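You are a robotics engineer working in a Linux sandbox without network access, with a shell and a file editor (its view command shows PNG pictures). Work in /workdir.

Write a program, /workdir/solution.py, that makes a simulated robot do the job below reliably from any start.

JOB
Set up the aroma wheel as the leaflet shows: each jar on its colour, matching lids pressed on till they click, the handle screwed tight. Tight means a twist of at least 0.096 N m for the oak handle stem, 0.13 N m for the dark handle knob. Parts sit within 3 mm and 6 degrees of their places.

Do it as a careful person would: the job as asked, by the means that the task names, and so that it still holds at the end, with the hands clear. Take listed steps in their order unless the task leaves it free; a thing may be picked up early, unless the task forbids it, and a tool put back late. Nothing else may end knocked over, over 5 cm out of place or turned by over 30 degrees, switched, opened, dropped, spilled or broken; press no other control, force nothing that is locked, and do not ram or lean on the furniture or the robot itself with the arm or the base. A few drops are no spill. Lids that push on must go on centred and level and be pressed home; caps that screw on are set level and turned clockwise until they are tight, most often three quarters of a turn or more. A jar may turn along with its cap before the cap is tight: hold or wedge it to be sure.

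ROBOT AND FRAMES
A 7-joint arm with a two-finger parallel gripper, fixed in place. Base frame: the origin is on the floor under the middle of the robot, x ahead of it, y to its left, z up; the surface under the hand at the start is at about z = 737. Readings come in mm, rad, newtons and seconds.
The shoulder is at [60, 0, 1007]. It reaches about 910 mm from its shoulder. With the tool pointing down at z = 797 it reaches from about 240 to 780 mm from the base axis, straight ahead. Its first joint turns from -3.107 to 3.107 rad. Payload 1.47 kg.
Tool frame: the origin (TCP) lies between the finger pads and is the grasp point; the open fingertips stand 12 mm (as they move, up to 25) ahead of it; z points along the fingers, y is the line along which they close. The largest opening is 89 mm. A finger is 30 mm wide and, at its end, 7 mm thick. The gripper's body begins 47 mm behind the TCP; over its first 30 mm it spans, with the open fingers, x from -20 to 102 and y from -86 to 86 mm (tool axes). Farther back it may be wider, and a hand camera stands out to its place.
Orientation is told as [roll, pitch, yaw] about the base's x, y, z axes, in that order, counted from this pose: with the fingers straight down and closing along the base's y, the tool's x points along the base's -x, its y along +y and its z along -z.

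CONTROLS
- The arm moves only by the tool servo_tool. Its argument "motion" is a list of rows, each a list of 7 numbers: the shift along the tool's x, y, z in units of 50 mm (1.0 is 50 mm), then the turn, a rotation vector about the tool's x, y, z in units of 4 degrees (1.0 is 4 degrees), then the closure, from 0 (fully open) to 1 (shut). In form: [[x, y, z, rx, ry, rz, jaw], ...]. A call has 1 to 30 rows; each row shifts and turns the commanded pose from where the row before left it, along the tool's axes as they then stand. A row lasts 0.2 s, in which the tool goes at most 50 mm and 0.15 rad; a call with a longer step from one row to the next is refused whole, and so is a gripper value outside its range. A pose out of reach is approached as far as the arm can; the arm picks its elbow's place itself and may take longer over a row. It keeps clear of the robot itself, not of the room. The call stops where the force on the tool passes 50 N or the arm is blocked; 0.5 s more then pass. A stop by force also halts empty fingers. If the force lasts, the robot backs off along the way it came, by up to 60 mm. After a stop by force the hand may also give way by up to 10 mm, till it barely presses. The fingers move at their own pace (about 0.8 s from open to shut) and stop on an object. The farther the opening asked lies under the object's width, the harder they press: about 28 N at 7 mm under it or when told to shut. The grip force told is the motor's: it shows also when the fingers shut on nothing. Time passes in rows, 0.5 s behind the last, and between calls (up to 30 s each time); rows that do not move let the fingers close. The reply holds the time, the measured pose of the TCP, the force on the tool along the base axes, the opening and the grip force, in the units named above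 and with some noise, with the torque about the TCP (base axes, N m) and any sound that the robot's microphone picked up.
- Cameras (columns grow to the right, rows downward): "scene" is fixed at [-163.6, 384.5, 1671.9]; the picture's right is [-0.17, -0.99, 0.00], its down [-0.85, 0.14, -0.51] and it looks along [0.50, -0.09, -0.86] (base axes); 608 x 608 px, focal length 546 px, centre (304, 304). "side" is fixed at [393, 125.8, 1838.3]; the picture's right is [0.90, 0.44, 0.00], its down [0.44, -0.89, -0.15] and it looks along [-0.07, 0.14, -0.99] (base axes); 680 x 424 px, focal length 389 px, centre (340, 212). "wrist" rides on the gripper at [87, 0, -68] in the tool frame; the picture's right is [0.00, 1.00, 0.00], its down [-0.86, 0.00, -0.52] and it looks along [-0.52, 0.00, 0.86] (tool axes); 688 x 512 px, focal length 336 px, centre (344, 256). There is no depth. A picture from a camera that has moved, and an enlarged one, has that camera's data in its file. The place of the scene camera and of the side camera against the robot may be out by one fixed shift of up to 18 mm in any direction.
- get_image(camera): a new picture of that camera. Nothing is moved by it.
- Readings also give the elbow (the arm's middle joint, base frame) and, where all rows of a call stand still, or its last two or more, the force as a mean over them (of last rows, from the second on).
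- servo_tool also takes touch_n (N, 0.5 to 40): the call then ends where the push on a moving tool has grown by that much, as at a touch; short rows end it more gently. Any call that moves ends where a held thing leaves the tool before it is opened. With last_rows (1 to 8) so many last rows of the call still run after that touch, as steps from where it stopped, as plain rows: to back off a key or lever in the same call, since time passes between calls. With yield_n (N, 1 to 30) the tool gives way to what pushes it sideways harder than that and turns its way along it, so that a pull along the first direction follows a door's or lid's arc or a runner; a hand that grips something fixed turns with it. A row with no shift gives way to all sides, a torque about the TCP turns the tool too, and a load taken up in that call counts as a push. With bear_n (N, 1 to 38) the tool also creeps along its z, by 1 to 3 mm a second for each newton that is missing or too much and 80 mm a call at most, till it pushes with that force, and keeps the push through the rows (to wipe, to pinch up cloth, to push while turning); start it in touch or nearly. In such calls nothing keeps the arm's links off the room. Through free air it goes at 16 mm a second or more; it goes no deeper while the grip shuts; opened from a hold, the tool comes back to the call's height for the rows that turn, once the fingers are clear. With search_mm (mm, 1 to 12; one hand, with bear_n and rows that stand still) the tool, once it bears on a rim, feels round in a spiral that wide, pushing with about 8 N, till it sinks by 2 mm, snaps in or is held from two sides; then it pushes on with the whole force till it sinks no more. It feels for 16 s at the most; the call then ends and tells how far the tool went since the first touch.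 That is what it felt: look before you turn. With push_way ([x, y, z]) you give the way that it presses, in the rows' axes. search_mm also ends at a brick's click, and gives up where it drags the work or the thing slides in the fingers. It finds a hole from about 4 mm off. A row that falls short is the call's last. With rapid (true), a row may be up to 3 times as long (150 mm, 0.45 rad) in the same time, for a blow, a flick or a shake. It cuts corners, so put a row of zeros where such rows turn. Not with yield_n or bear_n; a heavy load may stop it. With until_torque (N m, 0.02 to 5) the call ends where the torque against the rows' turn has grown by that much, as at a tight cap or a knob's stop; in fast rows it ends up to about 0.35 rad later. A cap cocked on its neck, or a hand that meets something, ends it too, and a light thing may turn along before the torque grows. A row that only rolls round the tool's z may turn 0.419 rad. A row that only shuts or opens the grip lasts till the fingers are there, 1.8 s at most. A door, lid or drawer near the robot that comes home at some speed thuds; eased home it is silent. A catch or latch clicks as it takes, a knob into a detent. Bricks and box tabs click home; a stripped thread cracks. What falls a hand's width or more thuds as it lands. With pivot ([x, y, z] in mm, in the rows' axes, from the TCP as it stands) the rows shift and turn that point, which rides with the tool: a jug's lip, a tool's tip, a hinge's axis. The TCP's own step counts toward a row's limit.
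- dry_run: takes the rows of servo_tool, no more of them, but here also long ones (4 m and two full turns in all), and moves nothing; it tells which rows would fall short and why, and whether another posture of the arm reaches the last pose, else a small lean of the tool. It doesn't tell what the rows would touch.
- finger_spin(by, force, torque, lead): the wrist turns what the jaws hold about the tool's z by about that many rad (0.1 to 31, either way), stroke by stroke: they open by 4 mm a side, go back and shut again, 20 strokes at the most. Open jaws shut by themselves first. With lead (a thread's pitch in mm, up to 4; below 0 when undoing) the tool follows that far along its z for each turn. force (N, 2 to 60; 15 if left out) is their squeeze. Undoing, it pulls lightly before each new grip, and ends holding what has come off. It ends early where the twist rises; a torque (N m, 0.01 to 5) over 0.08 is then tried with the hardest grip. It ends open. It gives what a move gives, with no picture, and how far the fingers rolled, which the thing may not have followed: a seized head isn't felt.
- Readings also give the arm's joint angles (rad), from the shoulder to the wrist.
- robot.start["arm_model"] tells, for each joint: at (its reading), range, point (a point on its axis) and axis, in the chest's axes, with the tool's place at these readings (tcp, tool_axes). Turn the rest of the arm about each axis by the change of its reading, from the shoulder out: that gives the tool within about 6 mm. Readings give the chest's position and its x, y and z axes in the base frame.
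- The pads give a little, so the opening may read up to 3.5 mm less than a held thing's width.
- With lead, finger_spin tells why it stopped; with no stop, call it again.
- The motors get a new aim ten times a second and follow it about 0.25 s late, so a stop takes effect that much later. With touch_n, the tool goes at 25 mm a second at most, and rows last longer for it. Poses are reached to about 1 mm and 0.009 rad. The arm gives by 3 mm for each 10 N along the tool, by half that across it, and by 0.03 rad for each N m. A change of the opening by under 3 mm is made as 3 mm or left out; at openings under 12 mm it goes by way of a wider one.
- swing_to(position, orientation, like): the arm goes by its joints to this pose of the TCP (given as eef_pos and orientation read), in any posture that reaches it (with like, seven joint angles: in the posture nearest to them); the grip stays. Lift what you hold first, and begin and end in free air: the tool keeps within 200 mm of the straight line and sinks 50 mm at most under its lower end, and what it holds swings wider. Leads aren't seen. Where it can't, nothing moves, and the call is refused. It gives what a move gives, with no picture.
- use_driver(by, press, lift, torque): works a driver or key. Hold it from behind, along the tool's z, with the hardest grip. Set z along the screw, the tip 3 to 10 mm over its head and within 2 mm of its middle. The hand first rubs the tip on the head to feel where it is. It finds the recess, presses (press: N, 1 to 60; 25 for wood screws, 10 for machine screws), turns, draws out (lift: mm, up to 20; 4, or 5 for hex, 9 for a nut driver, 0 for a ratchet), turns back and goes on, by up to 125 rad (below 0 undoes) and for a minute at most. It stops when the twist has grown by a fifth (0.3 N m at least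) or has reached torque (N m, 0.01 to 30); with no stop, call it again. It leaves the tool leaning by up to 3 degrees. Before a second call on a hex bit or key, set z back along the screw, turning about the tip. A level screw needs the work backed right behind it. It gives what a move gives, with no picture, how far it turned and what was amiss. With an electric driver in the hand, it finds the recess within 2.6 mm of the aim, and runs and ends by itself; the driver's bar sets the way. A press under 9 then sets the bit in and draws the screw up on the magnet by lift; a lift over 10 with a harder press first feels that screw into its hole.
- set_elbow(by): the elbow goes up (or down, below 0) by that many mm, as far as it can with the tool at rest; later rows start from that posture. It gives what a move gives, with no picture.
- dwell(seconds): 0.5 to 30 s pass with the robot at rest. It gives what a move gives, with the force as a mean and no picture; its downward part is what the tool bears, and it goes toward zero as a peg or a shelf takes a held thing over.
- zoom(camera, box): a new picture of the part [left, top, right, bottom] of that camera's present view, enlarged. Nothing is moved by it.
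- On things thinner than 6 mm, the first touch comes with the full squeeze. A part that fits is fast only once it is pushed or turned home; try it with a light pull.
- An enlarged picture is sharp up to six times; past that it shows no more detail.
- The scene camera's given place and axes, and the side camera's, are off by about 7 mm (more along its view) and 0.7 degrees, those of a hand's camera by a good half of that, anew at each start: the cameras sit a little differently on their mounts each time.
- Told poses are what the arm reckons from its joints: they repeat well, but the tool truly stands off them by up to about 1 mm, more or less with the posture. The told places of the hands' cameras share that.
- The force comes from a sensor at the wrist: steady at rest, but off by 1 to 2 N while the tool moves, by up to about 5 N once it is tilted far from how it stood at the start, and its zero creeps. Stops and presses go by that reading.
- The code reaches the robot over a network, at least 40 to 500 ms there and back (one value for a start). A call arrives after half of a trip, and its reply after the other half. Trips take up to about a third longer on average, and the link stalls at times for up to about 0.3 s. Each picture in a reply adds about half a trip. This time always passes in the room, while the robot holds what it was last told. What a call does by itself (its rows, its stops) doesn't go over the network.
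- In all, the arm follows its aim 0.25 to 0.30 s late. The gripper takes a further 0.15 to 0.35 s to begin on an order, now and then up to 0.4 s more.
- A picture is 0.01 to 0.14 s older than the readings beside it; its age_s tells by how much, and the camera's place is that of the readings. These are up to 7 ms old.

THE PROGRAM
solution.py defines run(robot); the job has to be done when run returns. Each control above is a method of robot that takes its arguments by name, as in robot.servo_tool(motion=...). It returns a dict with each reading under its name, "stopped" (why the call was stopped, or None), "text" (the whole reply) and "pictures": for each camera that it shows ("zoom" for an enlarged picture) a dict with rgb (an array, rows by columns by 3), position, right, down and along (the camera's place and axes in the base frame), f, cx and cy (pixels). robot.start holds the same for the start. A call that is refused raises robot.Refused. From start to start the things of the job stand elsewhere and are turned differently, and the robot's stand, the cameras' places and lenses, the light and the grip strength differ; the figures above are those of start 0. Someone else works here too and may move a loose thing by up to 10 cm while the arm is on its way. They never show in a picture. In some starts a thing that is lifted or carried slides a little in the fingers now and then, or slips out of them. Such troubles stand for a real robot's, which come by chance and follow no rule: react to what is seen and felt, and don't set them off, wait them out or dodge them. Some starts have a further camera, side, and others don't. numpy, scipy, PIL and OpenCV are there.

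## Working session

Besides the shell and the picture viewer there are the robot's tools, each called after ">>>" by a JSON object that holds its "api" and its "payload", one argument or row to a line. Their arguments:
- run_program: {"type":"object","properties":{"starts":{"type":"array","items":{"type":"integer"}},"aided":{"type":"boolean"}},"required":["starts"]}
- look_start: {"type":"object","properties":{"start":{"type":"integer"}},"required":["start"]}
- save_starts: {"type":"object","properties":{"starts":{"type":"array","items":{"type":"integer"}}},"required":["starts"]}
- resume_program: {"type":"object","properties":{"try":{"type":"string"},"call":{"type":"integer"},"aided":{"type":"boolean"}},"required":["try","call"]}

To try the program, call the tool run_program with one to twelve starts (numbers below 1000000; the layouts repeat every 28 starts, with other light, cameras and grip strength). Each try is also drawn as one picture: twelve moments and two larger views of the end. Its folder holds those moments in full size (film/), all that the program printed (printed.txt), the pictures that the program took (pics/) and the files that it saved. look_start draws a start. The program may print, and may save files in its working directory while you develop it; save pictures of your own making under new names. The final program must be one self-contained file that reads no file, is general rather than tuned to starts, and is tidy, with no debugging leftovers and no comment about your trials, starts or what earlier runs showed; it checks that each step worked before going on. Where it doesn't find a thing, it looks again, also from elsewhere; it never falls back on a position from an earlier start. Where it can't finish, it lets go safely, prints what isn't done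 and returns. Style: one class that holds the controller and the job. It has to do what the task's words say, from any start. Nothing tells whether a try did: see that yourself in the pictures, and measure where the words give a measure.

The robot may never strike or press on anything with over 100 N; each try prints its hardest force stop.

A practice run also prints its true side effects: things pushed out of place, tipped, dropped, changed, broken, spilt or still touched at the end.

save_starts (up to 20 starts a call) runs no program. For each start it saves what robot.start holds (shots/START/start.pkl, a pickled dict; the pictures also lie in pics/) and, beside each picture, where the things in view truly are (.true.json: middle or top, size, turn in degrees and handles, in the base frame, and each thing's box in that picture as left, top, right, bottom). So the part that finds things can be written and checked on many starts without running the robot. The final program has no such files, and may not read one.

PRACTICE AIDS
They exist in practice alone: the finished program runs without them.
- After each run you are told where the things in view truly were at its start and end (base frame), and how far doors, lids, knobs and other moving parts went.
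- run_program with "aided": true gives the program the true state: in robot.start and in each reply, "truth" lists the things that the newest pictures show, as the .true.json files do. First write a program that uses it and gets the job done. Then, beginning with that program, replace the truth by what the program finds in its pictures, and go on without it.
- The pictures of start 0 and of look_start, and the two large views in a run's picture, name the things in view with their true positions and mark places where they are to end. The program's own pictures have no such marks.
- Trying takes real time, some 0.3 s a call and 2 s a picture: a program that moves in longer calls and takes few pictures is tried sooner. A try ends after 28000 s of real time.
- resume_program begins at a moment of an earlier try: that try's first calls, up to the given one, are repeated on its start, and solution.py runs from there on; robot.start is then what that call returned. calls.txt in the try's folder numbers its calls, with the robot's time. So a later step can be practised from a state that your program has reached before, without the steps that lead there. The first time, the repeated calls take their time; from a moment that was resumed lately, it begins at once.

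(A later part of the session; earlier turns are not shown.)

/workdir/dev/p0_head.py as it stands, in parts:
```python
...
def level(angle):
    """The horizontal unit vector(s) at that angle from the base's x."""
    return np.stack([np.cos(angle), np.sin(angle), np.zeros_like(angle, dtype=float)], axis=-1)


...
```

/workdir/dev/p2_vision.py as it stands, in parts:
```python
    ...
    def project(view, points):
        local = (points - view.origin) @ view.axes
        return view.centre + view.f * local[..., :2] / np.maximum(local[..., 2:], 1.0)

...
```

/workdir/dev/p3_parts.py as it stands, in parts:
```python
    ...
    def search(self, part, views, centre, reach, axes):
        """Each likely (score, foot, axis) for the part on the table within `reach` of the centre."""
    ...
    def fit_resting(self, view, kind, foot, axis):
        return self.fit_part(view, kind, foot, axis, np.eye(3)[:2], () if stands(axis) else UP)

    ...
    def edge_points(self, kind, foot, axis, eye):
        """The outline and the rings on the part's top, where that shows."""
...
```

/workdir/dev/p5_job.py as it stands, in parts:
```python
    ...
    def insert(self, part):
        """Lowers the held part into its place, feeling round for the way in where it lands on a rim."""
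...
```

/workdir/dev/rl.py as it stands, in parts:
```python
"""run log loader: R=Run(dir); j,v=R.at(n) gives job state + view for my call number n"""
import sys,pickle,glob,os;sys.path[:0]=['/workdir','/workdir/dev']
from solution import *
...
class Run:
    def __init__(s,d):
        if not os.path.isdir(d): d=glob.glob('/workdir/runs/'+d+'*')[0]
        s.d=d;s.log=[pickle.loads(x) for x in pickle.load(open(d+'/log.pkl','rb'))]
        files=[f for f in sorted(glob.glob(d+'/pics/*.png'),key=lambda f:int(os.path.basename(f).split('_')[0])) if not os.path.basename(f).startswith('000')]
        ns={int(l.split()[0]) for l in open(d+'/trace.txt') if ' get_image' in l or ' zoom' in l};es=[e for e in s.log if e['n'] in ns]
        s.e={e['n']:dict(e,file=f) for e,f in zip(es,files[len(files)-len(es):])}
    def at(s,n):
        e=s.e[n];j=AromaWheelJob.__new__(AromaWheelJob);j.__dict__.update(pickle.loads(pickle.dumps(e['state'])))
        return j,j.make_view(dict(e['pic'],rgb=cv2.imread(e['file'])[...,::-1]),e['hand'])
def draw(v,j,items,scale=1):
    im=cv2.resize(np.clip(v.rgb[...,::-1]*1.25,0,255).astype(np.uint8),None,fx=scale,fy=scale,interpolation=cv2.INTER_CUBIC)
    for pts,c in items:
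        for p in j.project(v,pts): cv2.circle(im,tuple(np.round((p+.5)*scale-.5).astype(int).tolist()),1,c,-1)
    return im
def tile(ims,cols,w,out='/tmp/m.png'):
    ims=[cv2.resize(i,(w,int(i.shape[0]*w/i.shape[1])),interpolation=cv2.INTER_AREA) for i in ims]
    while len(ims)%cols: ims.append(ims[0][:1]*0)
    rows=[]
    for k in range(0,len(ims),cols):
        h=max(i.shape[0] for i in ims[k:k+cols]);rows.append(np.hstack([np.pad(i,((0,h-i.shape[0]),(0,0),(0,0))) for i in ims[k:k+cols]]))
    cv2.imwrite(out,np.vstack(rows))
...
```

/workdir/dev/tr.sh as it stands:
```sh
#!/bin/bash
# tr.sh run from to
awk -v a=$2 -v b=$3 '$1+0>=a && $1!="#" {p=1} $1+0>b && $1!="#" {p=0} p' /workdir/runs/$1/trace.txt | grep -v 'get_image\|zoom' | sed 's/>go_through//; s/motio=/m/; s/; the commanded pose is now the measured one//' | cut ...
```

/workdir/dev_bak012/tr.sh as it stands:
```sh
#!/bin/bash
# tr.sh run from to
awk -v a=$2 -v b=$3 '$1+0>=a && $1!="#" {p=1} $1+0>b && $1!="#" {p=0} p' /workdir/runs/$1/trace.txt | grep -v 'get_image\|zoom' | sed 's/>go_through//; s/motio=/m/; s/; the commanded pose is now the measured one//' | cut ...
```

View /tmp/m.png

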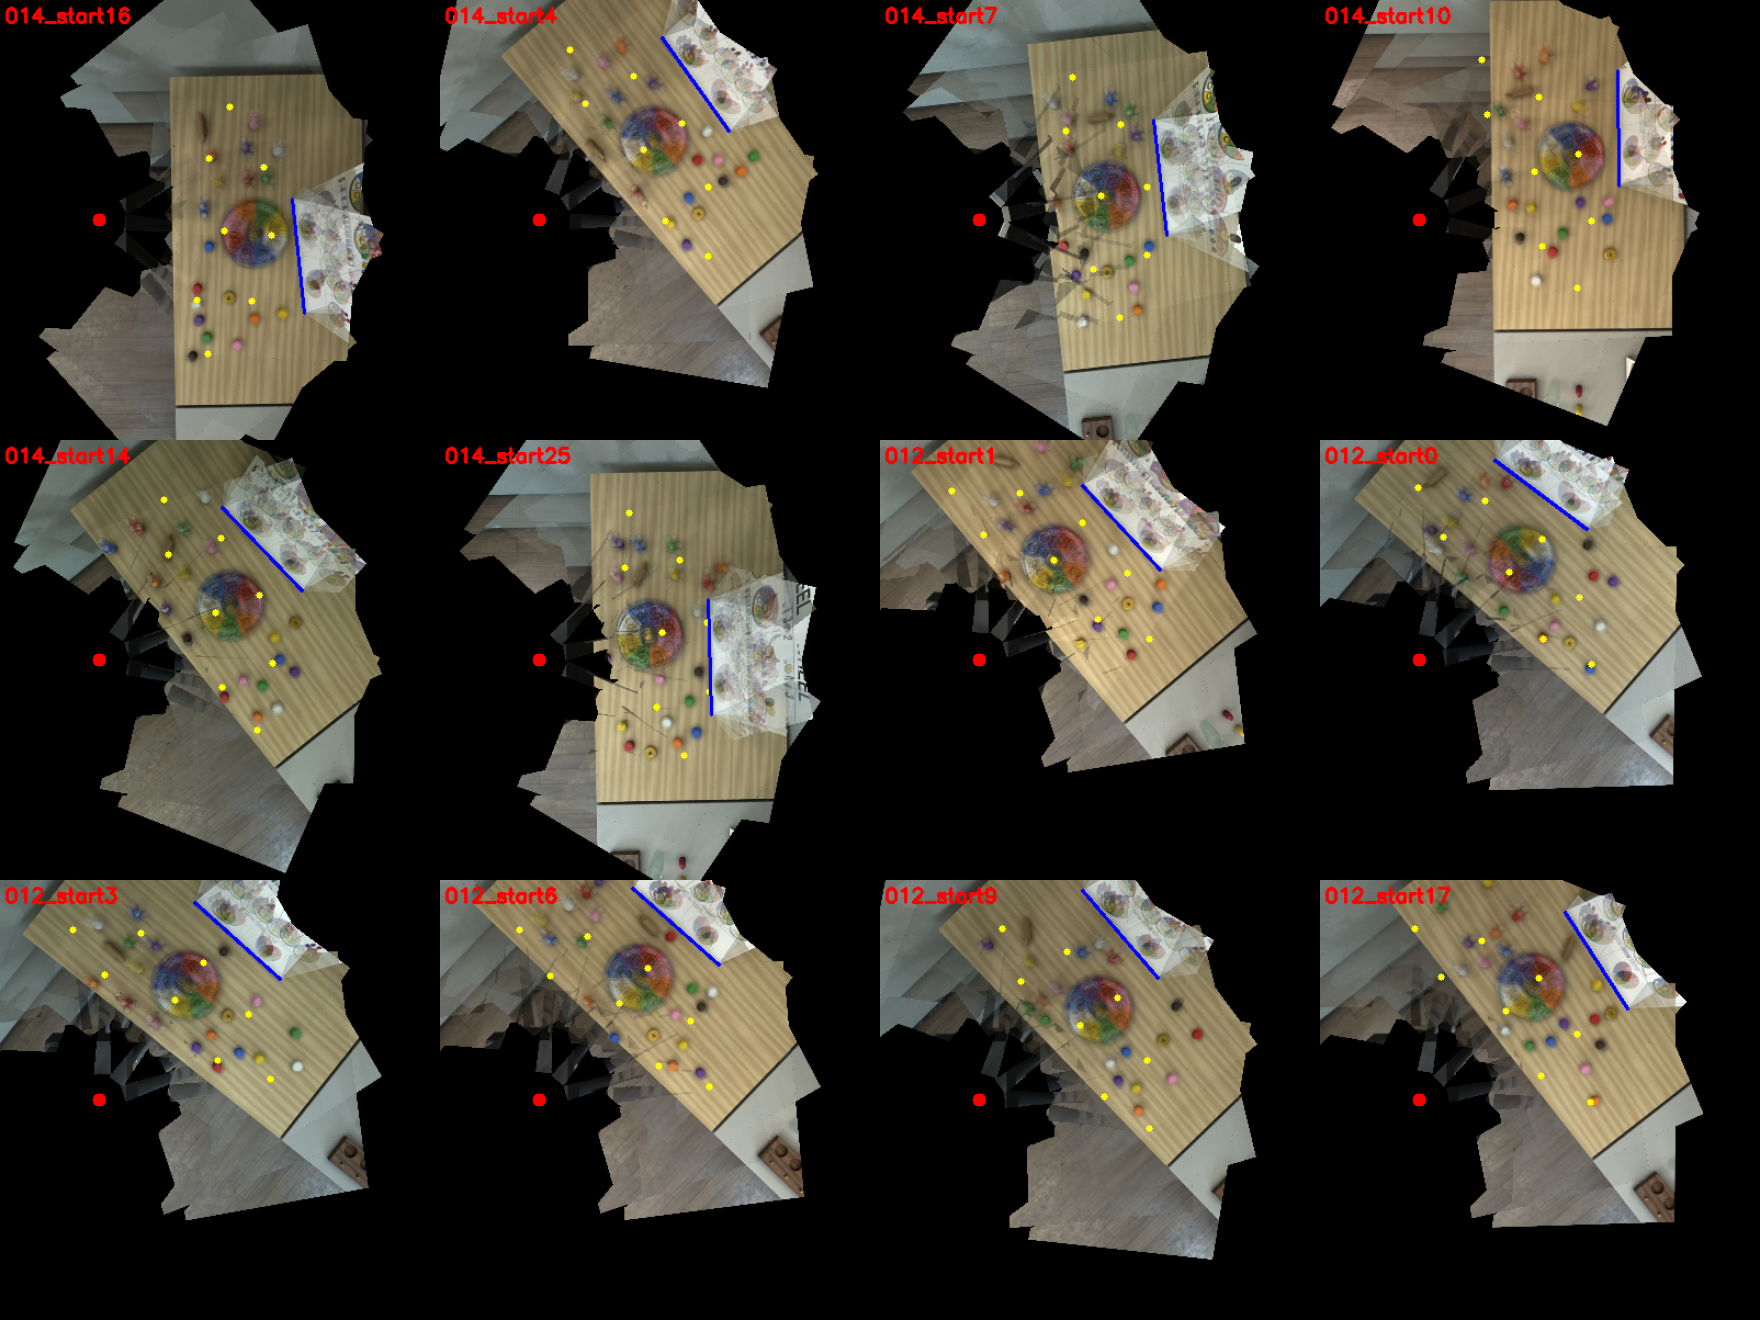

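```bash
cd /workdir; dev/tr.sh 014_start4 178 212 170; echo; dev/tr.sh 014_start10 222 246 170
```

```text
  # find orange jar True 0.94 0.68 [363.19 623.81 747.71]  
179 move>go_through  m2 637.9 [363.1,623.8,830.2] [0.2,-0.2,0.6] [0.04,0.03,0.02] 49.9 0.0 [0.9,0.3,-0.3,1.2,0.1] 
180 pick>reach_for>feel  m8 touch=6 640.3 [363.6,624.0,791.7] [0.1,-0.3,0.6] [0.04,-0.01,0.02] 49.9 0.0 [0.9,0.3,-0.3,1.1,0.1] 
181 take_upright>pick>grip  m1 641.9 [363.5,623.9,791.5] [0.1,-0.3,0.3] [0.04,-0.04,0.01] 31.6 17.2 [0.9,0.3,-0.3,1.1,0.1] 
  # gripped orange jar [-0.11  0.06  0.  ] 0.63
184 hover>travel  m4 644.4 [386.1,599.8,870.5] [0.4,-0.2,0.2] [0.02,0.03,0.02] 31.6 17.0 [0.9,0.3,-0.3,1.3,0.2] 
185 travel>grip  m1 645.7 [385.9,600.0,870.6] [0.1,-0.1,0.6] [0.02,0.0,0.02] 43.7 0.0 [0.9,0.3,-0.3,1.3,0.2] heard: thud
  # DROP orange jar [385.9 600.  870.6] 326
  # PRINT Trying again: dropped
186 move>go_through  m3 647.1 [385.7,600.4,910.0] [0.1,-0.1,0.8] [0.02,0.0,0.01] 43.7 0.1 [0.9,0.3,-0.3,1.4,0.2] 
187 travel>go_through  m10 649.8 [454.7,472.3,1085.1] [0.0,-0.1,0.5] [-0.03,0.01,0.02] 13.6 0.1 [0.5,0.3,-0.1,0.8,0.0] 
189 travel>go_through  m11 653.2 [239.9,588.5,1085.0] [0.3,-0.1,0.6] [-0.03,0.04,0.03] 13.6 0.0 [0.8,0.5,-0.1,0.8,0.1] 
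  # find orange jar True 0.88 0.83 [367.9  575.23 763.71] [-0.55 -0.83  0.  ] 
191 pick>reach_for>straighten_arm swing_to  656.5 [185.6,410.6,1077.6] [0.1,0.0,0.5] [0.0,0.0,0.02] 13.6 0.0 [1.3,-0.0,-0.0,1.4,0.0] 
192 travel>go_through  m30 663.8 [347.3,548.7,855.8] [0.2,-0.1,0.6] [-0.03,0.05,0.04] 46.5 0.0 [1.3,-0.3,-0.9,0.1,-2.3] 
193 travel>go_through  m1 664.8 [347.1,549.7,848.3] [0.1,-0.1,0.6] [-0.01,0.05,0.02] 46.5 0.0 [1.3,-0.3,-0.9,0.1,-2.2] 
  # find orange jar True 0.99 0.74 [345.47 539.85 763.71] [0.54 0.84 0.  ] 
195 travel>go_through  m30 674.2 [359.8,560.7,842.0] [0.2,-0.1,0.7] [0.02,-0.01,0.01] 46.5 0.0 [1.2,-0.3,0.2,1.5,-0.1] 
196 travel>go_through  m3 675.6 [359.8,561.1,841.4] [0.0,-0.1,0.2] [0.01,-0.03,0.02] 46.5 0.1 [1.2,-0.3,0.3,1.6,-0.0] 
  # find orange jar True 0.94 0.71 [366.8  576.2  763.71] [-0.53 -0.85  0.  ] 
198 travel>go_through  m30 683.6 [348.1,550.7,848.3] [0.1,0.0,0.5] [-0.02,0.03,0.0] 46.5 0.1 [1.2,-0.2,-0.7,0.2,-2.3] 
199 travel>go_through  m4 685.2 [347.1,549.8,847.7] [0.2,0.1,0.6] [-0.05,0.07,0.01] 46.5 0.0 [1.3,-0.3,-0.9,0.1,-2.3] 
  # find orange jar True 0.99 0.73 [345.22 539.75 763.71] [0.55 0.83 0.  ] 
201 travel>go_through  m30 694.6 [358.7,561.0,843.0] [0.3,-0.3,0.4] [0.04,0.03,0.01] 46.8 0.1 [1.2,-0.3,0.2,1.4,-0.2] 
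202 travel>go_through  m4 696.1 [359.9,561.8,841.9] [0.2,-0.4,0.4] [0.06,0.01,0.0] 46.5 0.2 [1.2,-0.3,0.3,1.6,-0.0] 
  # find orange jar True 0.98 0.69 [366.9  576.04 763.71] [-0.53 -0.85  0.  ] 
204 travel>go_through  m30 704.2 [347.4,550.3,848.1] [0.2,0.1,0.3] [-0.02,0.04,0.02] 46.5 0.1 [1.3,-0.2,-0.7,0.2,-2.3] 
205 travel>go_through  m4 705.7 [346.2,549.6,848.0] [0.0,-0.1,0.3] [0.0,0.01,0.03] 46.5 0.1 [1.3,-0.3,-0.9,0.1,-2.3] 
  # find orange jar True 0.99 0.73 [345.53 539.78 763.71] [0.55 0.84 0.  ] 
207 travel>go_through  m30 715.2 [360.2,560.9,842.9] [0.4,-0.3,0.2] [0.03,0.03,0.0] 46.5 0.1 [1.2,-0.3,0.2,1.4,-0.2] 
208 travel>go_through  m4 716.8 [360.7,561.5,842.2] [0.2,-0.3,0.3] [0.05,0.0,0.0] 46.8 0.2 [1.2,-0.3,0.3,1.6,-0.0] 
  # find orange jar True 0.94 0.69 [367.23 575.9  763.71] [-0.54 -0.84  0.  ] 
  # PRINT Trying again: the fingers did not get round the orange jar
210 move>go_through  m3 718.9 [361.0,561.7,881.5] [0.3,-0.3,0.4] [0.05,0.01,0.01] 46.5 0.0 [1.2,-0.3,0.3,1.7,0.0] 
211 travel>go_through  m30 726.2 [346.9,550.0,850.3] [0.2,-0.2,0.1] [0.02,0.02,0.03] 46.5 0.1 [1.3,-0.3,-0.8,0.1,-2.3] 
212 travel>go_through  m3 727.6 [346.7,550.6,849.0] [0.2,-0.2,0.4] [-0.01,0.02,0.03] 46.5 0.1 [1.3,-0.3,-0.8,0.1,-2.3] 

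  # gripped white jar [-0.29 -0.24 -0.  ] 0.76
223 travel>go_through  m23 680.6 [400.5,280.0,869.8] [1.1,-0.6,1.3] [0.1,0.18,0.0] 22.1 0.1 [0.5,0.2,-0.0,0.8,-0.2] stopped in row 5: the held thing left the tool
  # PRINT Trying again: stopped in row 5: the held thing left the tool
224 move>go_through  m4 682.0 [400.3,279.6,909.8] [1.2,-0.3,1.1] [0.07,0.19,0.0] 22.1 0.0 [0.5,0.2,0.0,0.9,-0.2] 
225 travel>go_through  m11 685.0 [427.1,194.7,1082.7] [0.7,-0.6,1.0] [0.08,0.18,0.05] 14.1 0.1 [0.4,0.1,0.1,0.8,-0.1] 
227 travel>go_through  m10 687.9 [322.4,322.1,1082.8] [0.7,-0.4,1.1] [0.03,0.15,0.05] 14.1 0.0 [0.6,0.2,0.2,0.8,-0.2] 
  # find white jar True 0.96 0.82 [390.12 320.78 761.19] [0.65 0.76 0.  ] 
229 travel>go_through  m15 694.8 [409.5,342.0,841.4] [1.3,-0.2,1.4] [0.11,0.1,-0.09] 46.0 0.1 [0.6,0.3,-0.2,1.7,0.0] 
  # find white jar True 0.88 0.66 [416.61 351.58 761.19] [-0.66 -0.75  0.  ] 
231 travel>go_through  m30 703.9 [400.6,327.8,845.5] [0.6,-0.4,1.1] [0.02,0.12,0.04] 46.0 0.1 [0.7,0.0,0.6,0.3,2.3] 
232 travel>go_through  m4 705.4 [399.8,326.2,845.1] [0.3,-0.6,1.0] [0.04,0.08,0.04] 46.0 0.1 [0.7,0.1,0.9,0.2,2.3] 
  # find white jar True 1.00 0.75 [390.1  320.82 761.19] [0.66 0.76 0.  ] 
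234 travel>go_through  m30 713.5 [408.8,341.1,844.3] [1.1,-0.7,0.8] [0.12,0.13,-0.08] 46.0 0.1 [0.6,0.2,-0.1,1.6,0.2] 
235 travel>go_through  m4 715.0 [409.3,342.6,840.7] [1.2,0.1,1.0] [0.05,0.12,-0.07] 46.0 0.0 [0.6,0.2,-0.2,1.7,0.0] 
  # find white jar True 0.87 0.65 [416.72 351.74 761.19] [-0.66 -0.75  0.  ] 
237 travel>go_through  m30 724.1 [400.2,327.9,844.8] [0.7,-0.9,0.8] [0.09,0.13,0.06] 46.0 0.0 [0.7,0.0,0.6,0.3,2.3] 
238 travel>go_through  m4 725.6 [399.8,327.0,845.8] [0.6,-0.9,1.2] [0.06,0.13,0.05] 46.0 0.0 [0.7,0.1,0.9,0.2,2.3] 
  # find white jar True 1.00 0.80 [390.26 320.81 761.19] [0.66 0.75 0.  ] 
240 travel>go_through  m30 733.7 [409.0,341.8,844.9] [1.5,-0.2,1.0] [0.08,0.17,-0.09] 46.0 0.1 [0.6,0.2,-0.1,1.6,0.2] 
241 travel>go_through  m4 735.1 [410.0,342.7,841.1] [1.4,-0.4,0.9] [0.09,0.15,-0.1] 46.0 0.2 [0.6,0.2,-0.2,1.7,0.0] 
  # find white jar True 0.87 0.65 [416.88 351.73 761.19] [-0.66 -0.75  0.  ] 
243 travel>go_through  m30 744.3 [399.8,328.5,844.9] [1.0,-0.6,1.0] [0.05,0.17,0.07] 46.0 0.1 [0.7,0.0,0.6,0.3,2.3] 
244 travel>go_through  m4 745.8 [399.7,327.1,845.5] [0.6,-0.6,0.9] [0.05,0.12,0.05] 46.0 0.1 [0.7,0.1,0.9,0.2,2.3] 
  # find white jar True 1.00 0.79 [390.04 320.79 761.19] [0.66 0.75 0.  ] 
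  # PRINT Trying again: the fingers did not get round the white jar
246 move>go_through  m3 748.4 [399.8,326.8,885.5] [0.7,-1.2,1.2] [0.12,0.14,0.07] 46.0 0.2 [0.7,0.0,0.7,0.3,2.5] 
```

```bash
cd /workdir; rm -f /tmp/m.png; cat > /tmp/a.py <<'E'
import sys;sys.path.insert(0,'/workdir/dev')
from rl import *
ims=[]
for d,name,ns in (('014_start4','orange jar',(190,194,197)),('014_start10','white jar',(228,230,233))):
    R=Run('/workdir/runs/'+d)
    for n in ns:
        j,v=R.at(n);p=next(p for p in j.parts if p.name==name)
        c=p.foot if p.foot is not None else j.position
        print(n,[ (t['name'],t.get('middle'),t.get('turn')) for t in R.e[n]['truth'] if {'orange':'peach','white':'vanilla'}[p.colour] in t['name']])
        items=[]
        for k,(s,f,a) in enumerate(j.search(p,[v],c,200,level(np.radians(np.arange(0,360,10))))):
            f2,a2,g=j.fit_resting(v,'jar',f,a);print('  ',round(s,2),f,a,'->',f2,a2,round(g,2))
            items.append((j.edge_points('jar',f2,a2,v.origin)[0],[(0,0,255),(255,0,0)][k%2]))
        im=draw(v,j,items,3);c=(j.project(v,f2+a2*25)*3).astype(int);x,y=np.clip(c-250,0,None)
        ims.append(im[y:y+500,x:x+500])
tile(ims,3,500)
E
python3 /tmp/a.py
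```

```text
190 [('peach aroma jar', None, None)]
   0.77 [364.9  577.65 763.71] [-0.5  -0.87  0.  ] -> [368.53 574.96 763.71] [-0.56 -0.83  0.  ] 0.82
   0.75 [333.83 539.35 763.71] [0.64 0.77 0.  ] -> [340.82 534.34 763.71] [0.56 0.83 0.  ] 0.65
194 [('peach aroma jar', None, None)]
   0.99 [367.9  574.38 763.71] [-0.5  -0.87  0.  ] -> [368.31 575.17 763.71] [-0.55 -0.84  0.  ] 0.66
   0.99 [341.83 538.58 763.71] [0.64 0.77 0.  ] -> [345.47 539.85 763.71] [0.54 0.84 0.  ] 0.74
197 [('peach aroma jar', None, None)]
   0.94 [369.04 576.5  763.71] [-0.64 -0.77  0.  ] -> [366.8  576.2  763.71] [-0.53 -0.85  0.  ] 0.71
   0.62 [369.81 535.23 763.71] [-0.17  0.98  0.  ] -> [371.69 533.45 763.71] [-0.24  0.97  0.  ] 0.39
228 [('vanilla aroma jar', None, None)]
   0.47 [351.41 136.05 761.19] [0.94 0.34 0.  ] -> [347.33 134.15 761.19] [0.93 0.37 0.  ] 0.42
   0.95 [388.83 320.45 761.19] [0.64 0.77 0.  ] -> [389.4  320.55 761.19] [0.66 0.75 0.  ] 0.73
   0.83 [424.05 353.17 761.19] [-0.77 -0.64  0.  ] -> [422.49 357.07 761.19] [-0.67 -0.74  0.  ] 0.62
230 [('vanilla aroma jar', None, None)]
   0.57 [320.12 413.28 761.19] [-0. -1.  0.] -> [318.95 411.9  761.19] [ 0.02 -1.    0.  ] 0.3
   0.5 [315.78 366.16 761.19] [0.17 0.98 0.  ] -> [319.07 362.15 761.19] [0.01 1.   0.  ] 0.34
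233 [('vanilla aroma jar', None, None)]
   1.0 [388.04 319.92 761.19] [0.64 0.77 0.  ] -> [390.1  320.82 761.19] [0.66 0.76 0.  ] 0.75
   1.0 [417.68 353.23 761.19] [-0.64 -0.77  0.  ] -> [418.13 353.08 761.19] [-0.66 -0.76  0.  ] 0.49
   0.47 [429.77 576.2  761.19] [ 0.17 -0.98  0.  ] -> [429.52 577.6  761.19] [ 0.24 -0.97  0.  ] 0.19
   0.46 [418.06 523.08 761.19] [0.34 0.94 0.  ] -> [424.45 517.47 761.19] [0.25 0.97 0.  ] 0.35
```

View /tmp/m.png

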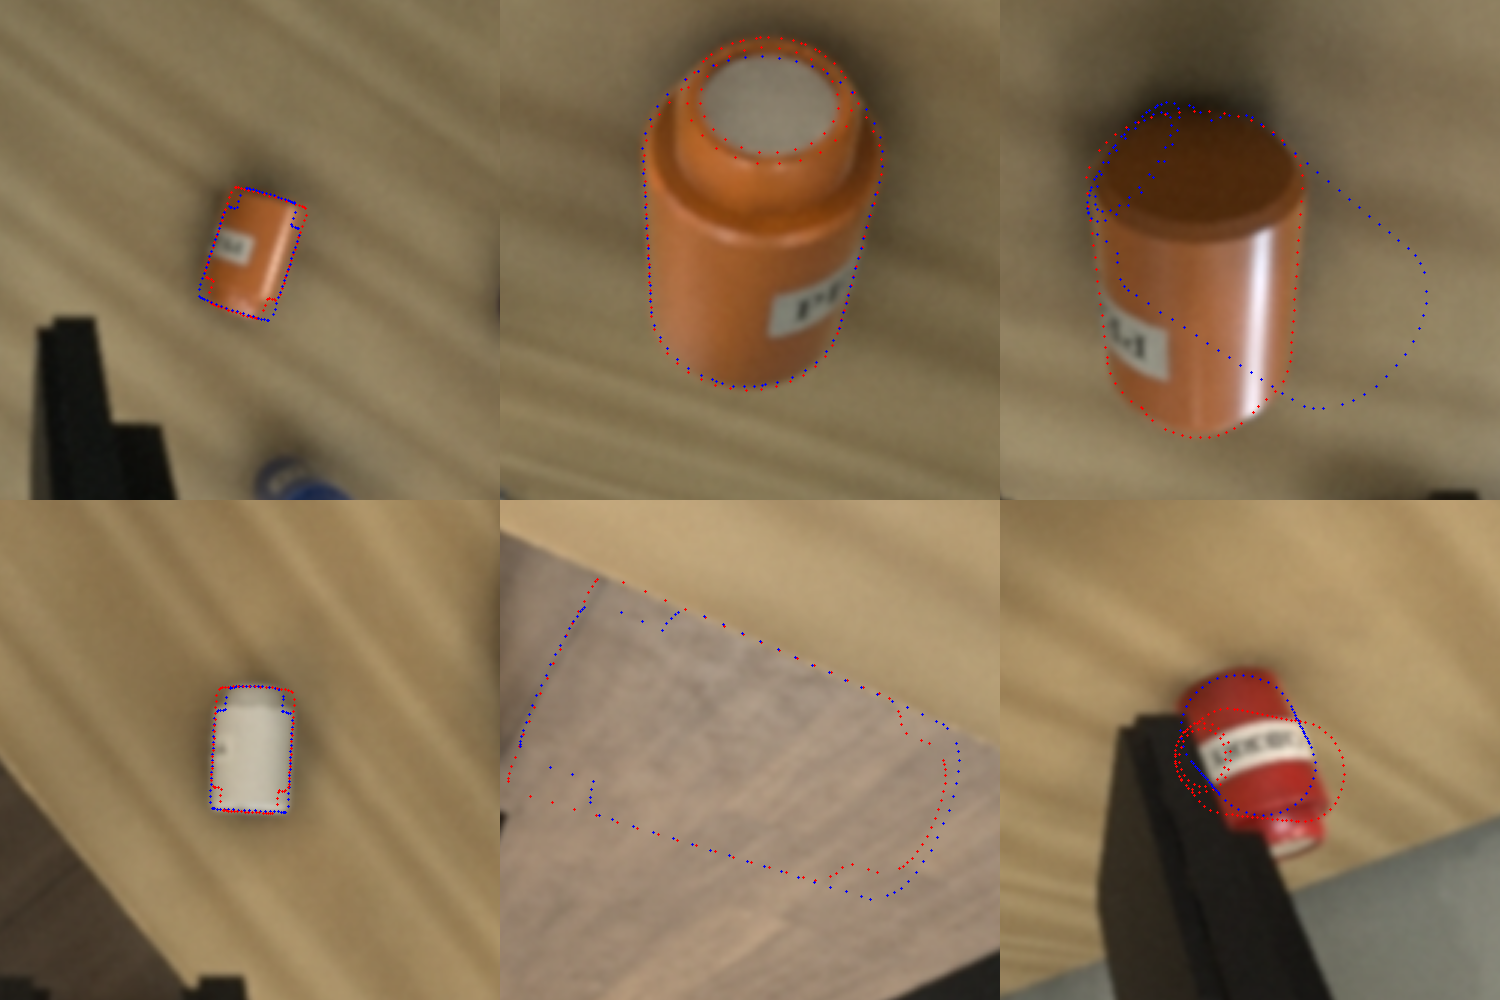

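```bash
cd /workdir; cat > /tmp/a.py <<'E'
import sys;sys.path.insert(0,'/workdir/dev')
from rl import *
R=Run('/workdir/runs/014_start4')
for n in (182,194):
    print([t for t in R.e[n]['truth'] if 'peach' in t['name']])
E
python3 /tmp/a.py; for s in 4 7 10 14 25; do echo == $s; grep -n "DROP\|onwheel\|screwed\|PRINT" runs/014_start$s/trace.txt | grep -v "dropped" | cut -c1-150 | awk '{k=$0; sub(/^[0-9]+:/,"",k); if (k!=p) print; p=k}'; done
```

```text
[{'name': 'peach aroma jar', 'centre': [363.0, 624.0, 774.0], 'size': [32.0, 32.0, 50.0], 'yaw': -135.0, 'tilt': 0, 'foot_top_z': [749.0, 799.0]}]
[{'name': 'peach aroma jar', 'centre': [354.0, 555.0, 764.0], 'size': [32.0, 32.0, 50.0], 'yaw': 147.0, 'tilt': 90, 'foot_top_z': [746.0, 783.0]}]
== 4
47:  # DROP oak stem [279.4 247.9 861.3] 203
66:  # onwheel oak stem False 0.41 0.35 None [ 0.66 -0.75  0.  ]
129:  # screwed stem True 24.5
145:  # DROP brass collar [631.2  57.1 842.7] 277
203:  # screwed knob True 37.9
244:  # DROP orange jar [385.9 600.  870.6] 326
277:  # PRINT Trying again: the fingers did not get round the orange jar
475:  # DROP yellow jar [351.8 353.1 872.9] 142
503:  # PRINT Trying again: the fingers did not get round the yellow jar
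572:  # DROP white jar [364.1 362.3 872.1] 136
607:  # PRINT Trying again: the fingers did not get round the white jar
825:  # DROP blue jar [362.  421.3 871.7] 177
833:  # PRINT Trying again: there is no room to take the blue jar
885:  # DROP red jar [453.  152.5 882.3] 137
992:  # DROP pink lid [601.4 286.6 874.1] 124
1061:  # DROP green lid [515.  149.  846.6] 143
1194:  # DROP yellow lid [535.    4.4 846.7] 289
1274:  # DROP red lid [619.  240.6 845.5] 149
1315:  # PRINT missing ['orange jar', 'white jar', 'blue jar', 'orange lid', 'white lid', 'blue lid']
1316:  # PRINT real s 2505
== 7
77:  # screwed stem True 24.7
93:  # DROP brass collar [545.8 -47.  847.5] 134
151:  # screwed knob True 37.9
223:  # DROP green jar [595.9 215.3 861.8] 148
283:  # PRINT Trying again: the fingers did not get round the green jar
412:  # DROP white jar [387.3 352.5 863.9] 299
445:  # PRINT Trying again: the fingers did not get round the white jar
613:  # DROP blue jar [522.5 234.3 864.8] 148
663:  # DROP purple jar [619.  282.6 864.2] 218
711:  # DROP red jar [450.5 228.6 864.1] 161
728:  # onwheel red jar True 0.82 0.46 [429.31 196.52 755.2 ] [-0.77 -0.64  0.03]
781:  # PRINT Trying again: the fingers did not get round the red jar
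968:  # DROP pink lid [ 628.8 -205.   838.4] 309
1051:  # DROP green lid [583.1 -91.8 838.5] 187
1131:  # DROP blue lid [649.7 -31.6 839.2] 172
1202:  # PRINT missing ['white jar', 'red jar', 'white lid', 'red lid']
1203:  # PRINT real s 2284
== 10
77:  # screwed stem True 24.3
129:  # screwed knob True 37.7
299:  # PRINT Trying again: stopped in row 5: the held thing left the tool; the commanded pose is now the measured one
329:  # PRINT Trying again: the fingers did not get round the white jar
575:  # DROP red jar [459.  507.9 871. ] 315
653:  # DROP orange lid [527.3 110.  843.4] 147
736:  # DROP yellow lid [512.5 122.7 843.4] 146
851:  # DROP red lid [565.1 -90.3 844.9] 325
892:  # PRINT missing ['white jar', 'white lid']
893:  # PRINT real s 1685
== 14
65:  # DROP oak stem [443.2 308.5 895.5] 145
93:  # screwed stem True 24.5
166:  # screwed knob True 37.8
179:  # DROP pink jar [533.5 332.4 874. ] 135
226:  # DROP orange jar [348.8 278.9 874.4] 205
273:  # DROP green jar [421.6 418.2 873.4] 249
313:  # PRINT Trying again: the fingers did not get round the green jar
538:  # DROP yellow jar [374.3 310.7 874.3] 198
587:  # DROP white jar [469.  520.9 872.2] 330
666:  # onwheel purple jar False 0.77 0.46 None [0. 0. 1.]
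695:  # DROP purple jar [392.3 219.8 872.4] 146
747:  # PRINT Trying again: the fingers did not get round the purple jar
915:  # DROP red jar [342.2 442.6 872.4] 313
985:  # DROP pink lid [611.9  56.5 857.9] 159
1038:  # DROP orange lid [613.4  80.8 870.6] 140
1206:  # PRINT missing ['green jar', 'purple jar', 'green lid', 'purple lid']
1207:  # PRINT real s 2063
== 25
47:  # DROP oak stem [436.8 319.7 843.7] 229
93:  # screwed stem True 24.9
107:  # DROP brass collar [508.2 -24.9 866.3] 125
156:  # DROP dark knob [574.3  23.8 842.8] 130
179:  # PRINT Trying again: the fingers missed the dark knob
262:  # screwed knob False 48.6
264:  # PRINT Trying again: the dark knob did not screw on
292:  # onwheel dark knob False 0.44 0.40 None [-0. -0.  1.]
316:  # PRINT Trying again: there is no room to take the dark knob
336:  # DROP pink jar [432.  232.3 862.6] 144
367:  # PRINT Trying again: the fingers did not get round the pink jar
553:  # DROP orange jar [566.9 164.5 862.3] 126
584:  # PRINT Trying again: the fingers did not get round the orange jar
813:  # onwheel white jar False 0.64 0.29 None [0. 0. 1.]
880:  # DROP blue jar [444.8 356.5 862.1] 265
911:  # PRINT Trying again: the fingers did not get round the blue jar
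1079:  # DROP purple jar [444.9 295.  860.6] 204
1087:  # PRINT Trying again: there is no room to take the purple jar
1139:  # DROP green lid [ 607.8 -147.2  837.9] 279
1229:  # DROP yellow lid [416.1 -38.5 835.6] 139
1279:  # DROP white lid [507.8 -47.3 836.6] 146
1353:  # PRINT missing ['dark knob', 'pink jar', 'orange jar', 'blue jar', 'purple jar', 'pink lid', 'orange lid', 'blue lid', 'purple lid']
1354:  # PRINT real s 2519
```

```bash
cd /workdir; dev/tr.sh 014_start25 120 248 150 | grep -v "^[0-9]* travel\|^[0-9]* move" | cut -c1-170
```

```text
  # find dark knob True 0.95 0.66 [642.38  -9.27 737.16]  
  # find dark knob False 0.82 0.50 [642.38  -9.27 737.16]  
  # find dark knob True 0.95 0.61 [642.8   -9.85 737.16]  
  # find dark knob True 0.96 0.52 [645.17 -11.1  737.16]  
132 pick>reach_for>feel  m11 touch=6 383.7 [645.5,-11.4,765.3] [0.2,0.2,0.3] [-0.04,0.05,0.01] 49.7 0.0 [-0.2,0.2,-0.2,0.8,-2.3] 
133 take_upright>pick>grip  m1 385.2 [645.5,-11.2,765.6] [0.2,0.2,0.4] [-0.03,0.03,0.01] 36.7 27.8 [-0.2,0.2,-0.2,0.8,-2.3] 
134 take_upright>pick>grip  m1 386.6 [645.4,-11.2,765.5] [0.0,0.3,0.1] [-0.04,0.02,0.0] 51.3 0.1 [-0.2,0.2,-0.2,0.8,-2.3] 
  # PRINT Trying again: the fingers missed the dark knob
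  # find dark knob True 0.88 0.61 [645.27  -5.43 737.16]  
  # find dark knob False 0.97 0.49 [645.27  -5.43 737.16]  
  # find dark knob True 0.85 0.60 [645.    -5.53 737.16]  
  # find dark knob True 1.00 0.58 [647.25  -6.78 737.16]  
149 pick>reach_for>feel  m11 touch=6 426.3 [647.4,-6.6,765.2] [-0.1,0.1,0.0] [-0.01,0.01,0.0] 50.5 0.0 [-0.2,0.2,-0.2,0.8,-2.4] 
150 take_upright>pick>grip  m1 427.9 [647.4,-6.7,765.5] [0.2,0.1,0.6] [-0.04,0.05,0.0] 31.6 23.7 [-0.2,0.2,-0.2,0.8,-2.4] 
  # gripped dark knob [-2.99 -0.39 -0.01] 0.56
  # wheel True [463.66  91.85 737.16] 269.3 (312, 314)
  # held knob [ 0.   0.3 -0.5] 0.0 0.55
158 fit>insert>feel  m13 touch=8 439.5 [466.3,93.0,884.6] [0.1,0.4,0.4] [-0.07,0.07,0.0] 31.6 23.4 [0.1,0.1,0.0,0.8,-0.0] stopped in row 6: touch
  # rest dark knob [-0.22  0.6   4.7 ] [ -0.05  -0.66 -12.2 ]
159 persist>fit>insert  m3 bear_=10 searc=4 456.6 [461.0,103.6,879.2] [0.0,0.4,0.8] [-0.05,0.05,0.0] 31.3 21.7 [0.1,0.1,0.0,0.8,0.0] the tool went sin
160 persist>fit>insert  m1 457.5 [461.0,103.6,879.3] [-0.1,0.2,0.4] [-0.01,0.04,-0.01] 31.3 22.4 [0.1,0.1,0.0,0.8,0.0] 
  # searched [-5.5  11.27 -0.6 ]
161 fit>screw>spin finger_spin by=13.0 force=20 lead=1.25 torqu=0.195 478.8 [464.5,99.8,880.6] [0.2,0.2,0.0] [-0.04,0.05,0.0] 0.0 21.0 [0.1,0.1,0.0,0.
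162 fit>screw>spin finger_spin by=13.0 force=20 lead=1.25 torqu=0.195 481.0 [464.6,99.9,880.6] [0.2,0.3,-0.1] [-0.04,0.05,0.0] 0.0 21.1 [0.1,0.1,0.0,0
163 fit>screw>spin finger_spin by=13.0 force=20 lead=1.25 torqu=0.195 483.2 [464.6,99.9,880.6] [0.2,0.3,-0.1] [-0.05,0.05,0.0] 0.0 21.0 [0.1,0.1,0.0,0
164 fit>screw>spin finger_spin by=13.0 force=20 lead=1.25 torqu=0.195 485.5 [464.6,99.9,880.6] [0.1,0.3,-0.2] [-0.05,0.04,0.0] 0.0 21.0 [0.1,0.1,0.0,0
165 fit>screw>spin finger_spin by=13.0 force=20 lead=1.25 torqu=0.195 487.7 [464.6,99.9,880.6] [0.2,0.4,0.0] [-0.06,0.05,0.0] 0.0 20.7 [0.1,0.1,0.0,0.
166 fit>screw>spin finger_spin by=13.0 force=20 lead=1.25 torqu=0.195 490.0 [464.6,99.9,880.6] [0.3,0.2,-0.2] [-0.03,0.06,0.0] 0.0 21.0 [0.1,0.1,0.0,0
167 fit>screw>spin finger_spin by=13.0 force=20 lead=1.25 torqu=0.195 492.2 [464.6,99.9,880.6] [0.0,0.2,0.1] [-0.03,0.02,0.0] 0.0 20.7 [0.1,0.1,0.0,0.
168 fit>screw>spin finger_spin by=13.0 force=20 lead=1.25 torqu=0.195 494.4 [464.6,99.9,880.6] [0.4,0.2,-0.1] [-0.03,0.07,0.0] 0.0 20.7 [0.1,0.1,0.0,0
169 fit>screw>spin finger_spin by=13.0 force=20 lead=1.25 torqu=0.195 496.7 [464.6,99.9,880.6] [0.0,0.3,0.0] [-0.04,0.01,0.0] 0.0 20.7 [0.1,0.1,0.0,0.
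170 fit>screw>spin finger_spin by=13.0 force=20 lead=1.25 torqu=0.195 498.9 [464.6,99.9,880.6] [0.1,0.4,0.0] [-0.07,0.03,0.0] 0.0 20.4 [0.1,0.1,0.0,0.
171 fit>screw>spin finger_spin by=13.0 force=20 lead=1.25 torqu=0.195 501.1 [464.6,99.9,880.6] [0.3,0.2,0.1] [-0.03,0.06,0.0] 0.0 20.5 [0.1,0.1,0.0,0.
172 fit>screw>spin finger_spin by=13.0 force=20 lead=1.25 torqu=0.195 503.4 [464.6,99.9,880.6] [0.2,0.3,0.0] [-0.04,0.04,0.0] 0.0 21.3 [0.1,0.1,0.0,0.
173 fit>screw>spin finger_spin by=13.0 force=20 lead=1.25 torqu=0.195 505.7 [464.6,99.9,880.6] [0.2,0.2,-0.1] [-0.02,0.05,0.0] 0.0 21.2 [0.1,0.1,0.0,0
174 fit>screw>spin finger_spin by=13.0 force=20 lead=1.25 torqu=0.195 507.9 [464.6,99.9,880.6] [0.4,0.2,0.1] [-0.03,0.09,0.0] 0.0 20.9 [0.1,0.1,0.0,0.
175 fit>screw>spin finger_spin by=13.0 force=20 lead=1.25 torqu=0.195 510.1 [464.6,99.9,880.6] [0.1,0.3,0.0] [-0.04,0.04,0.0] 0.0 21.4 [0.1,0.1,0.0,0.
176 fit>screw>spin finger_spin by=13.0 force=20 lead=1.25 torqu=0.195 512.4 [464.6,99.9,880.6] [0.4,0.4,0.0] [-0.06,0.08,0.0] 0.0 20.7 [0.1,0.1,0.0,0.
177 fit>screw>spin finger_spin by=13.0 force=20 lead=1.25 torqu=0.195 514.6 [464.6,99.9,880.6] [0.3,0.4,0.0] [-0.05,0.07,0.0] 0.0 21.6 [0.1,0.1,0.0,0.
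178 fit>screw>spin finger_spin by=13.0 force=20 lead=1.25 torqu=0.195 516.9 [464.6,99.8,880.6] [0.2,0.2,-0.2] [-0.03,0.06,0.0] 0.0 21.4 [0.1,0.1,0.0,0
179 fit>screw>spin finger_spin by=13.0 force=20 lead=1.25 torqu=0.195 519.1 [464.6,99.8,880.6] [0.3,0.2,-0.2] [-0.03,0.06,0.0] 0.0 20.6 [0.1,0.1,0.0,0
180 fit>screw>spin finger_spin by=13.0 force=20 lead=1.25 torqu=0.195 521.3 [464.6,99.8,880.6] [0.1,0.4,-0.1] [-0.06,0.04,0.0] 0.0 20.8 [0.1,0.1,0.0,0
181 fit>screw>spin finger_spin by=13.0 force=20 lead=1.25 torqu=0.195 523.6 [464.6,99.9,880.6] [0.3,0.5,0.0] [-0.07,0.06,0.0] 0.0 20.8 [0.1,0.1,0.0,0.
182 fit>screw>spin finger_spin by=13.0 force=20 lead=1.25 torqu=0.195 525.8 [464.6,99.9,880.6] [0.2,0.3,-0.1] [-0.04,0.05,0.0] 0.0 20.1 [0.1,0.1,0.0,0
183 fit>screw>spin finger_spin by=13.0 force=20 lead=1.25 torqu=0.195 528.1 [464.6,99.8,880.6] [0.2,0.4,0.0] [-0.06,0.04,0.0] 0.0 20.9 [0.1,0.1,0.0,0.
184 fit>screw>spin finger_spin by=13.0 force=20 lead=1.25 torqu=0.195 530.3 [464.6,99.9,880.6] [0.3,0.3,-0.1] [-0.04,0.06,0.0] 0.0 20.9 [0.1,0.1,0.0,0
185 fit>screw>spin finger_spin by=13.0 force=20 lead=1.25 torqu=0.195 532.5 [464.6,99.9,880.6] [0.4,0.3,0.0] [-0.04,0.07,0.0] 0.0 20.9 [0.1,0.1,0.0,0.
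186 fit>screw>spin finger_spin by=13.0 force=20 lead=1.25 torqu=0.195 534.8 [464.6,99.9,880.6] [0.4,0.2,-0.1] [-0.03,0.07,0.0] 0.0 20.7 [0.1,0.1,0.0,0
187 fit>screw>spin finger_spin by=13.0 force=20 lead=1.25 torqu=0.195 537.0 [464.6,99.9,880.6] [0.2,0.3,0.0] [-0.04,0.04,0.01] 0.0 21.4 [0.1,0.1,0.0,0
188 fit>screw>spin finger_spin by=13.0 force=20 lead=1.25 torqu=0.195 539.3 [464.6,99.9,880.6] [0.3,0.3,0.1] [-0.04,0.07,0.0] 0.0 20.8 [0.1,0.1,0.0,0.
189 fit>screw>spin finger_spin by=13.0 force=20 lead=1.25 torqu=0.195 541.5 [464.6,99.9,880.6] [0.0,0.3,0.0] [-0.04,0.02,0.01] 0.0 21.4 [0.1,0.1,0.0,0
190 fit>screw>spin finger_spin by=13.0 force=20 lead=1.25 torqu=0.195 543.7 [464.6,99.9,880.6] [0.2,0.4,-0.2] [-0.06,0.05,0.0] 0.0 20.8 [0.1,0.1,0.0,0
191 fit>screw>spin finger_spin by=13.0 force=20 lead=1.25 torqu=0.195 546.0 [464.6,99.9,880.6] [0.0,0.4,-0.1] [-0.05,0.01,0.01] 0.0 21.4 [0.1,0.1,0.0,
192 fit>screw>spin finger_spin by=13.0 force=20 lead=1.25 torqu=0.195 548.2 [464.6,99.9,880.6] [0.2,0.3,0.0] [-0.04,0.05,0.0] 0.0 20.8 [0.1,0.1,0.0,0.
193 fit>screw>spin finger_spin by=13.0 force=20 lead=1.25 torqu=0.195 550.5 [464.6,99.9,880.6] [0.0,0.2,-0.1] [-0.03,0.02,0.0] 0.0 21.2 [0.1,0.1,0.0,0
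194 fit>screw>spin finger_spin by=13.0 force=20 lead=1.25 torqu=0.195 552.7 [464.6,99.9,880.6] [0.1,0.2,-0.1] [-0.02,0.04,0.01] 0.0 20.9 [0.1,0.1,0.0,
195 fit>screw>spin finger_spin by=13.0 force=20 lead=1.25 torqu=0.195 554.9 [464.6,99.8,880.6] [0.1,0.3,-0.1] [-0.04,0.04,0.01] 0.0 20.7 [0.1,0.1,0.0,
196 fit>screw>spin finger_spin by=13.0 force=20 lead=1.25 torqu=0.195 557.2 [464.6,99.9,880.6] [-0.1,0.4,0.0] [-0.05,0.01,0.01] 0.0 20.6 [0.1,0.1,0.0,
197 fit>screw>spin finger_spin by=13.0 force=20 lead=1.25 torqu=0.195 559.4 [464.6,99.9,880.6] [0.0,0.3,-0.1] [-0.05,0.02,0.0] 0.0 20.8 [0.1,0.1,0.0,0
198 fit>screw>spin finger_spin by=13.0 force=20 lead=1.25 torqu=0.195 561.7 [464.6,99.9,880.6] [-0.1,0.2,-0.1] [-0.03,0.0,0.0] 0.0 20.7 [0.1,0.1,0.0,0
199 fit>screw>spin finger_spin by=13.0 force=20 lead=1.25 torqu=0.195 563.9 [464.6,99.9,880.6] [0.1,0.2,-0.2] [-0.03,0.03,0.01] 0.0 20.8 [0.1,0.1,0.0,
200 fit>screw>spin finger_spin by=13.0 force=20 lead=1.25 torqu=0.195 566.1 [464.6,99.9,880.6] [0.2,0.2,-0.1] [-0.03,0.04,0.01] 0.0 20.7 [0.1,0.1,0.0,
201 fit>screw>spin finger_spin by=13.0 force=20 lead=1.25 torqu=0.195 568.4 [464.6,99.9,880.6] [-0.1,0.3,-0.2] [-0.05,0.0,0.01] 0.0 21.5 [0.1,0.1,0.0,
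202 fit>screw>spin finger_spin by=13.0 force=20 lead=1.25 torqu=0.195 570.6 [464.6,99.9,880.6] [-0.1,0.4,0.1] [-0.05,0.01,0.01] 0.0 21.2 [0.1,0.1,0.0,
203 fit>screw>spin finger_spin by=13.0 force=20 lead=1.25 torqu=0.195 572.9 [464.6,99.9,880.6] [-0.2,0.1,0.1] [-0.01,-0.01,0.0] 0.0 21.0 [0.1,0.1,0.0,
204 fit>screw>spin finger_spin by=13.0 force=20 lead=1.25 torqu=0.195 575.1 [464.6,99.9,880.6] [-0.1,0.3,0.0] [-0.04,0.01,0.01] 0.0 21.2 [0.1,0.1,0.0,
205 fit>screw>spin finger_spin by=13.0 force=20 lead=1.25 torqu=0.195 577.3 [464.6,99.9,880.6] [0.0,0.1,0.1] [-0.02,0.01,0.0] 0.0 20.9 [0.1,0.1,0.0,0.
206 fit>screw>spin finger_spin by=13.0 force=20 lead=1.25 torqu=0.195 579.6 [464.6,99.8,880.6] [0.1,0.1,-0.1] [-0.01,0.04,0.0] 0.0 21.3 [0.1,0.1,0.0,0
207 fit>screw>spin finger_spin by=13.0 force=20 lead=1.25 torqu=0.195 581.8 [464.6,99.9,880.6] [-0.2,0.3,-0.2] [-0.05,-0.01,0.0] 0.0 21.3 [0.1,0.1,0.0
  # screwed knob False 48.6
208 fit>screw>spin finger_spin by=-13.0 force=20 lead=-1.25 584.0 [464.6,99.9,880.6] [0.0,0.2,-0.1] [-0.03,0.02,0.0] 0.0 21.2 [0.1,0.1,0.0,0.8,-0.5] f
  # PRINT Trying again: the dark knob did not screw on
  # held knob [ 0.   -1.15 -1.12] 0.0 0.41
214 recover>set_down>feel  m28 touch=4 594.9 [387.0,-109.2,761.1] [-0.1,0.5,0.3] [-0.08,-0.02,0.0] 0.0 21.1 [-0.2,-0.1,0.0,0.4,-0.0] stopped in row 14
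  # set down -3.9 [-0. -0.  1.]
215 set_down>release>grip  m1 596.3 [387.2,-109.1,762.2] [0.9,1.3,2.3] [-0.04,-0.01,-0.01] 19.7 0.1 [-0.2,-0.1,0.0,0.4,-0.0] 
  # find dark knob False 0.00 0.00 [ 383.66 -108.15  737.16]  
  # find dark knob False 0.00 0.00 None  
  # wheel True [463.83  92.14 737.16] 269.3 (296, 301)
  # onwheel dark knob False 0.44 0.40 None [-0. -0.  1.]
241 look_over>look_at>straighten_arm swing_to  648.3 [205.4,404.3,1067.7] [-0.3,0.2,0.0] [-0.03,-0.03,0.0] 14.0 0.1 [1.3,-0.0,-0.0,1.4,0.0] 
  # find purple jar False 0.00 0.00 None  
  # find white jar False 0.57 0.52 None  
  # find dark knob False 0.75 0.63 None  
  # find purple jar False 0.00 0.00 None  
  # find white jar False 0.57 0.52 None  
  # find dark knob True 0.75 0.63 [682.37 224.79 753.16] [-0.8   0.59  0.  ] 
  # PRINT Trying again: there is no room to take the dark knob
  # PRINT Trying again: there is no room to take the dark knob
```

```bash
cd /workdir; rm -f /tmp/m.png; awk '$1+0>=118 && $1+0<=157 && /get_image|zoom/{printf "%s ", $1}' runs/014_start25/trace.txt; python3 dev/rl.py /workdir/runs/014_start25 $(awk '$1+0>=124 && $1+0<=157 && /get_image|zoom/{printf "%s ", $1}' runs/014_start25/trace.txt | awk '{print "4 460", $0}')
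```

```text
120 122 124 126 128 130 137 139 141 143 145 147 151 152 154 155 
```

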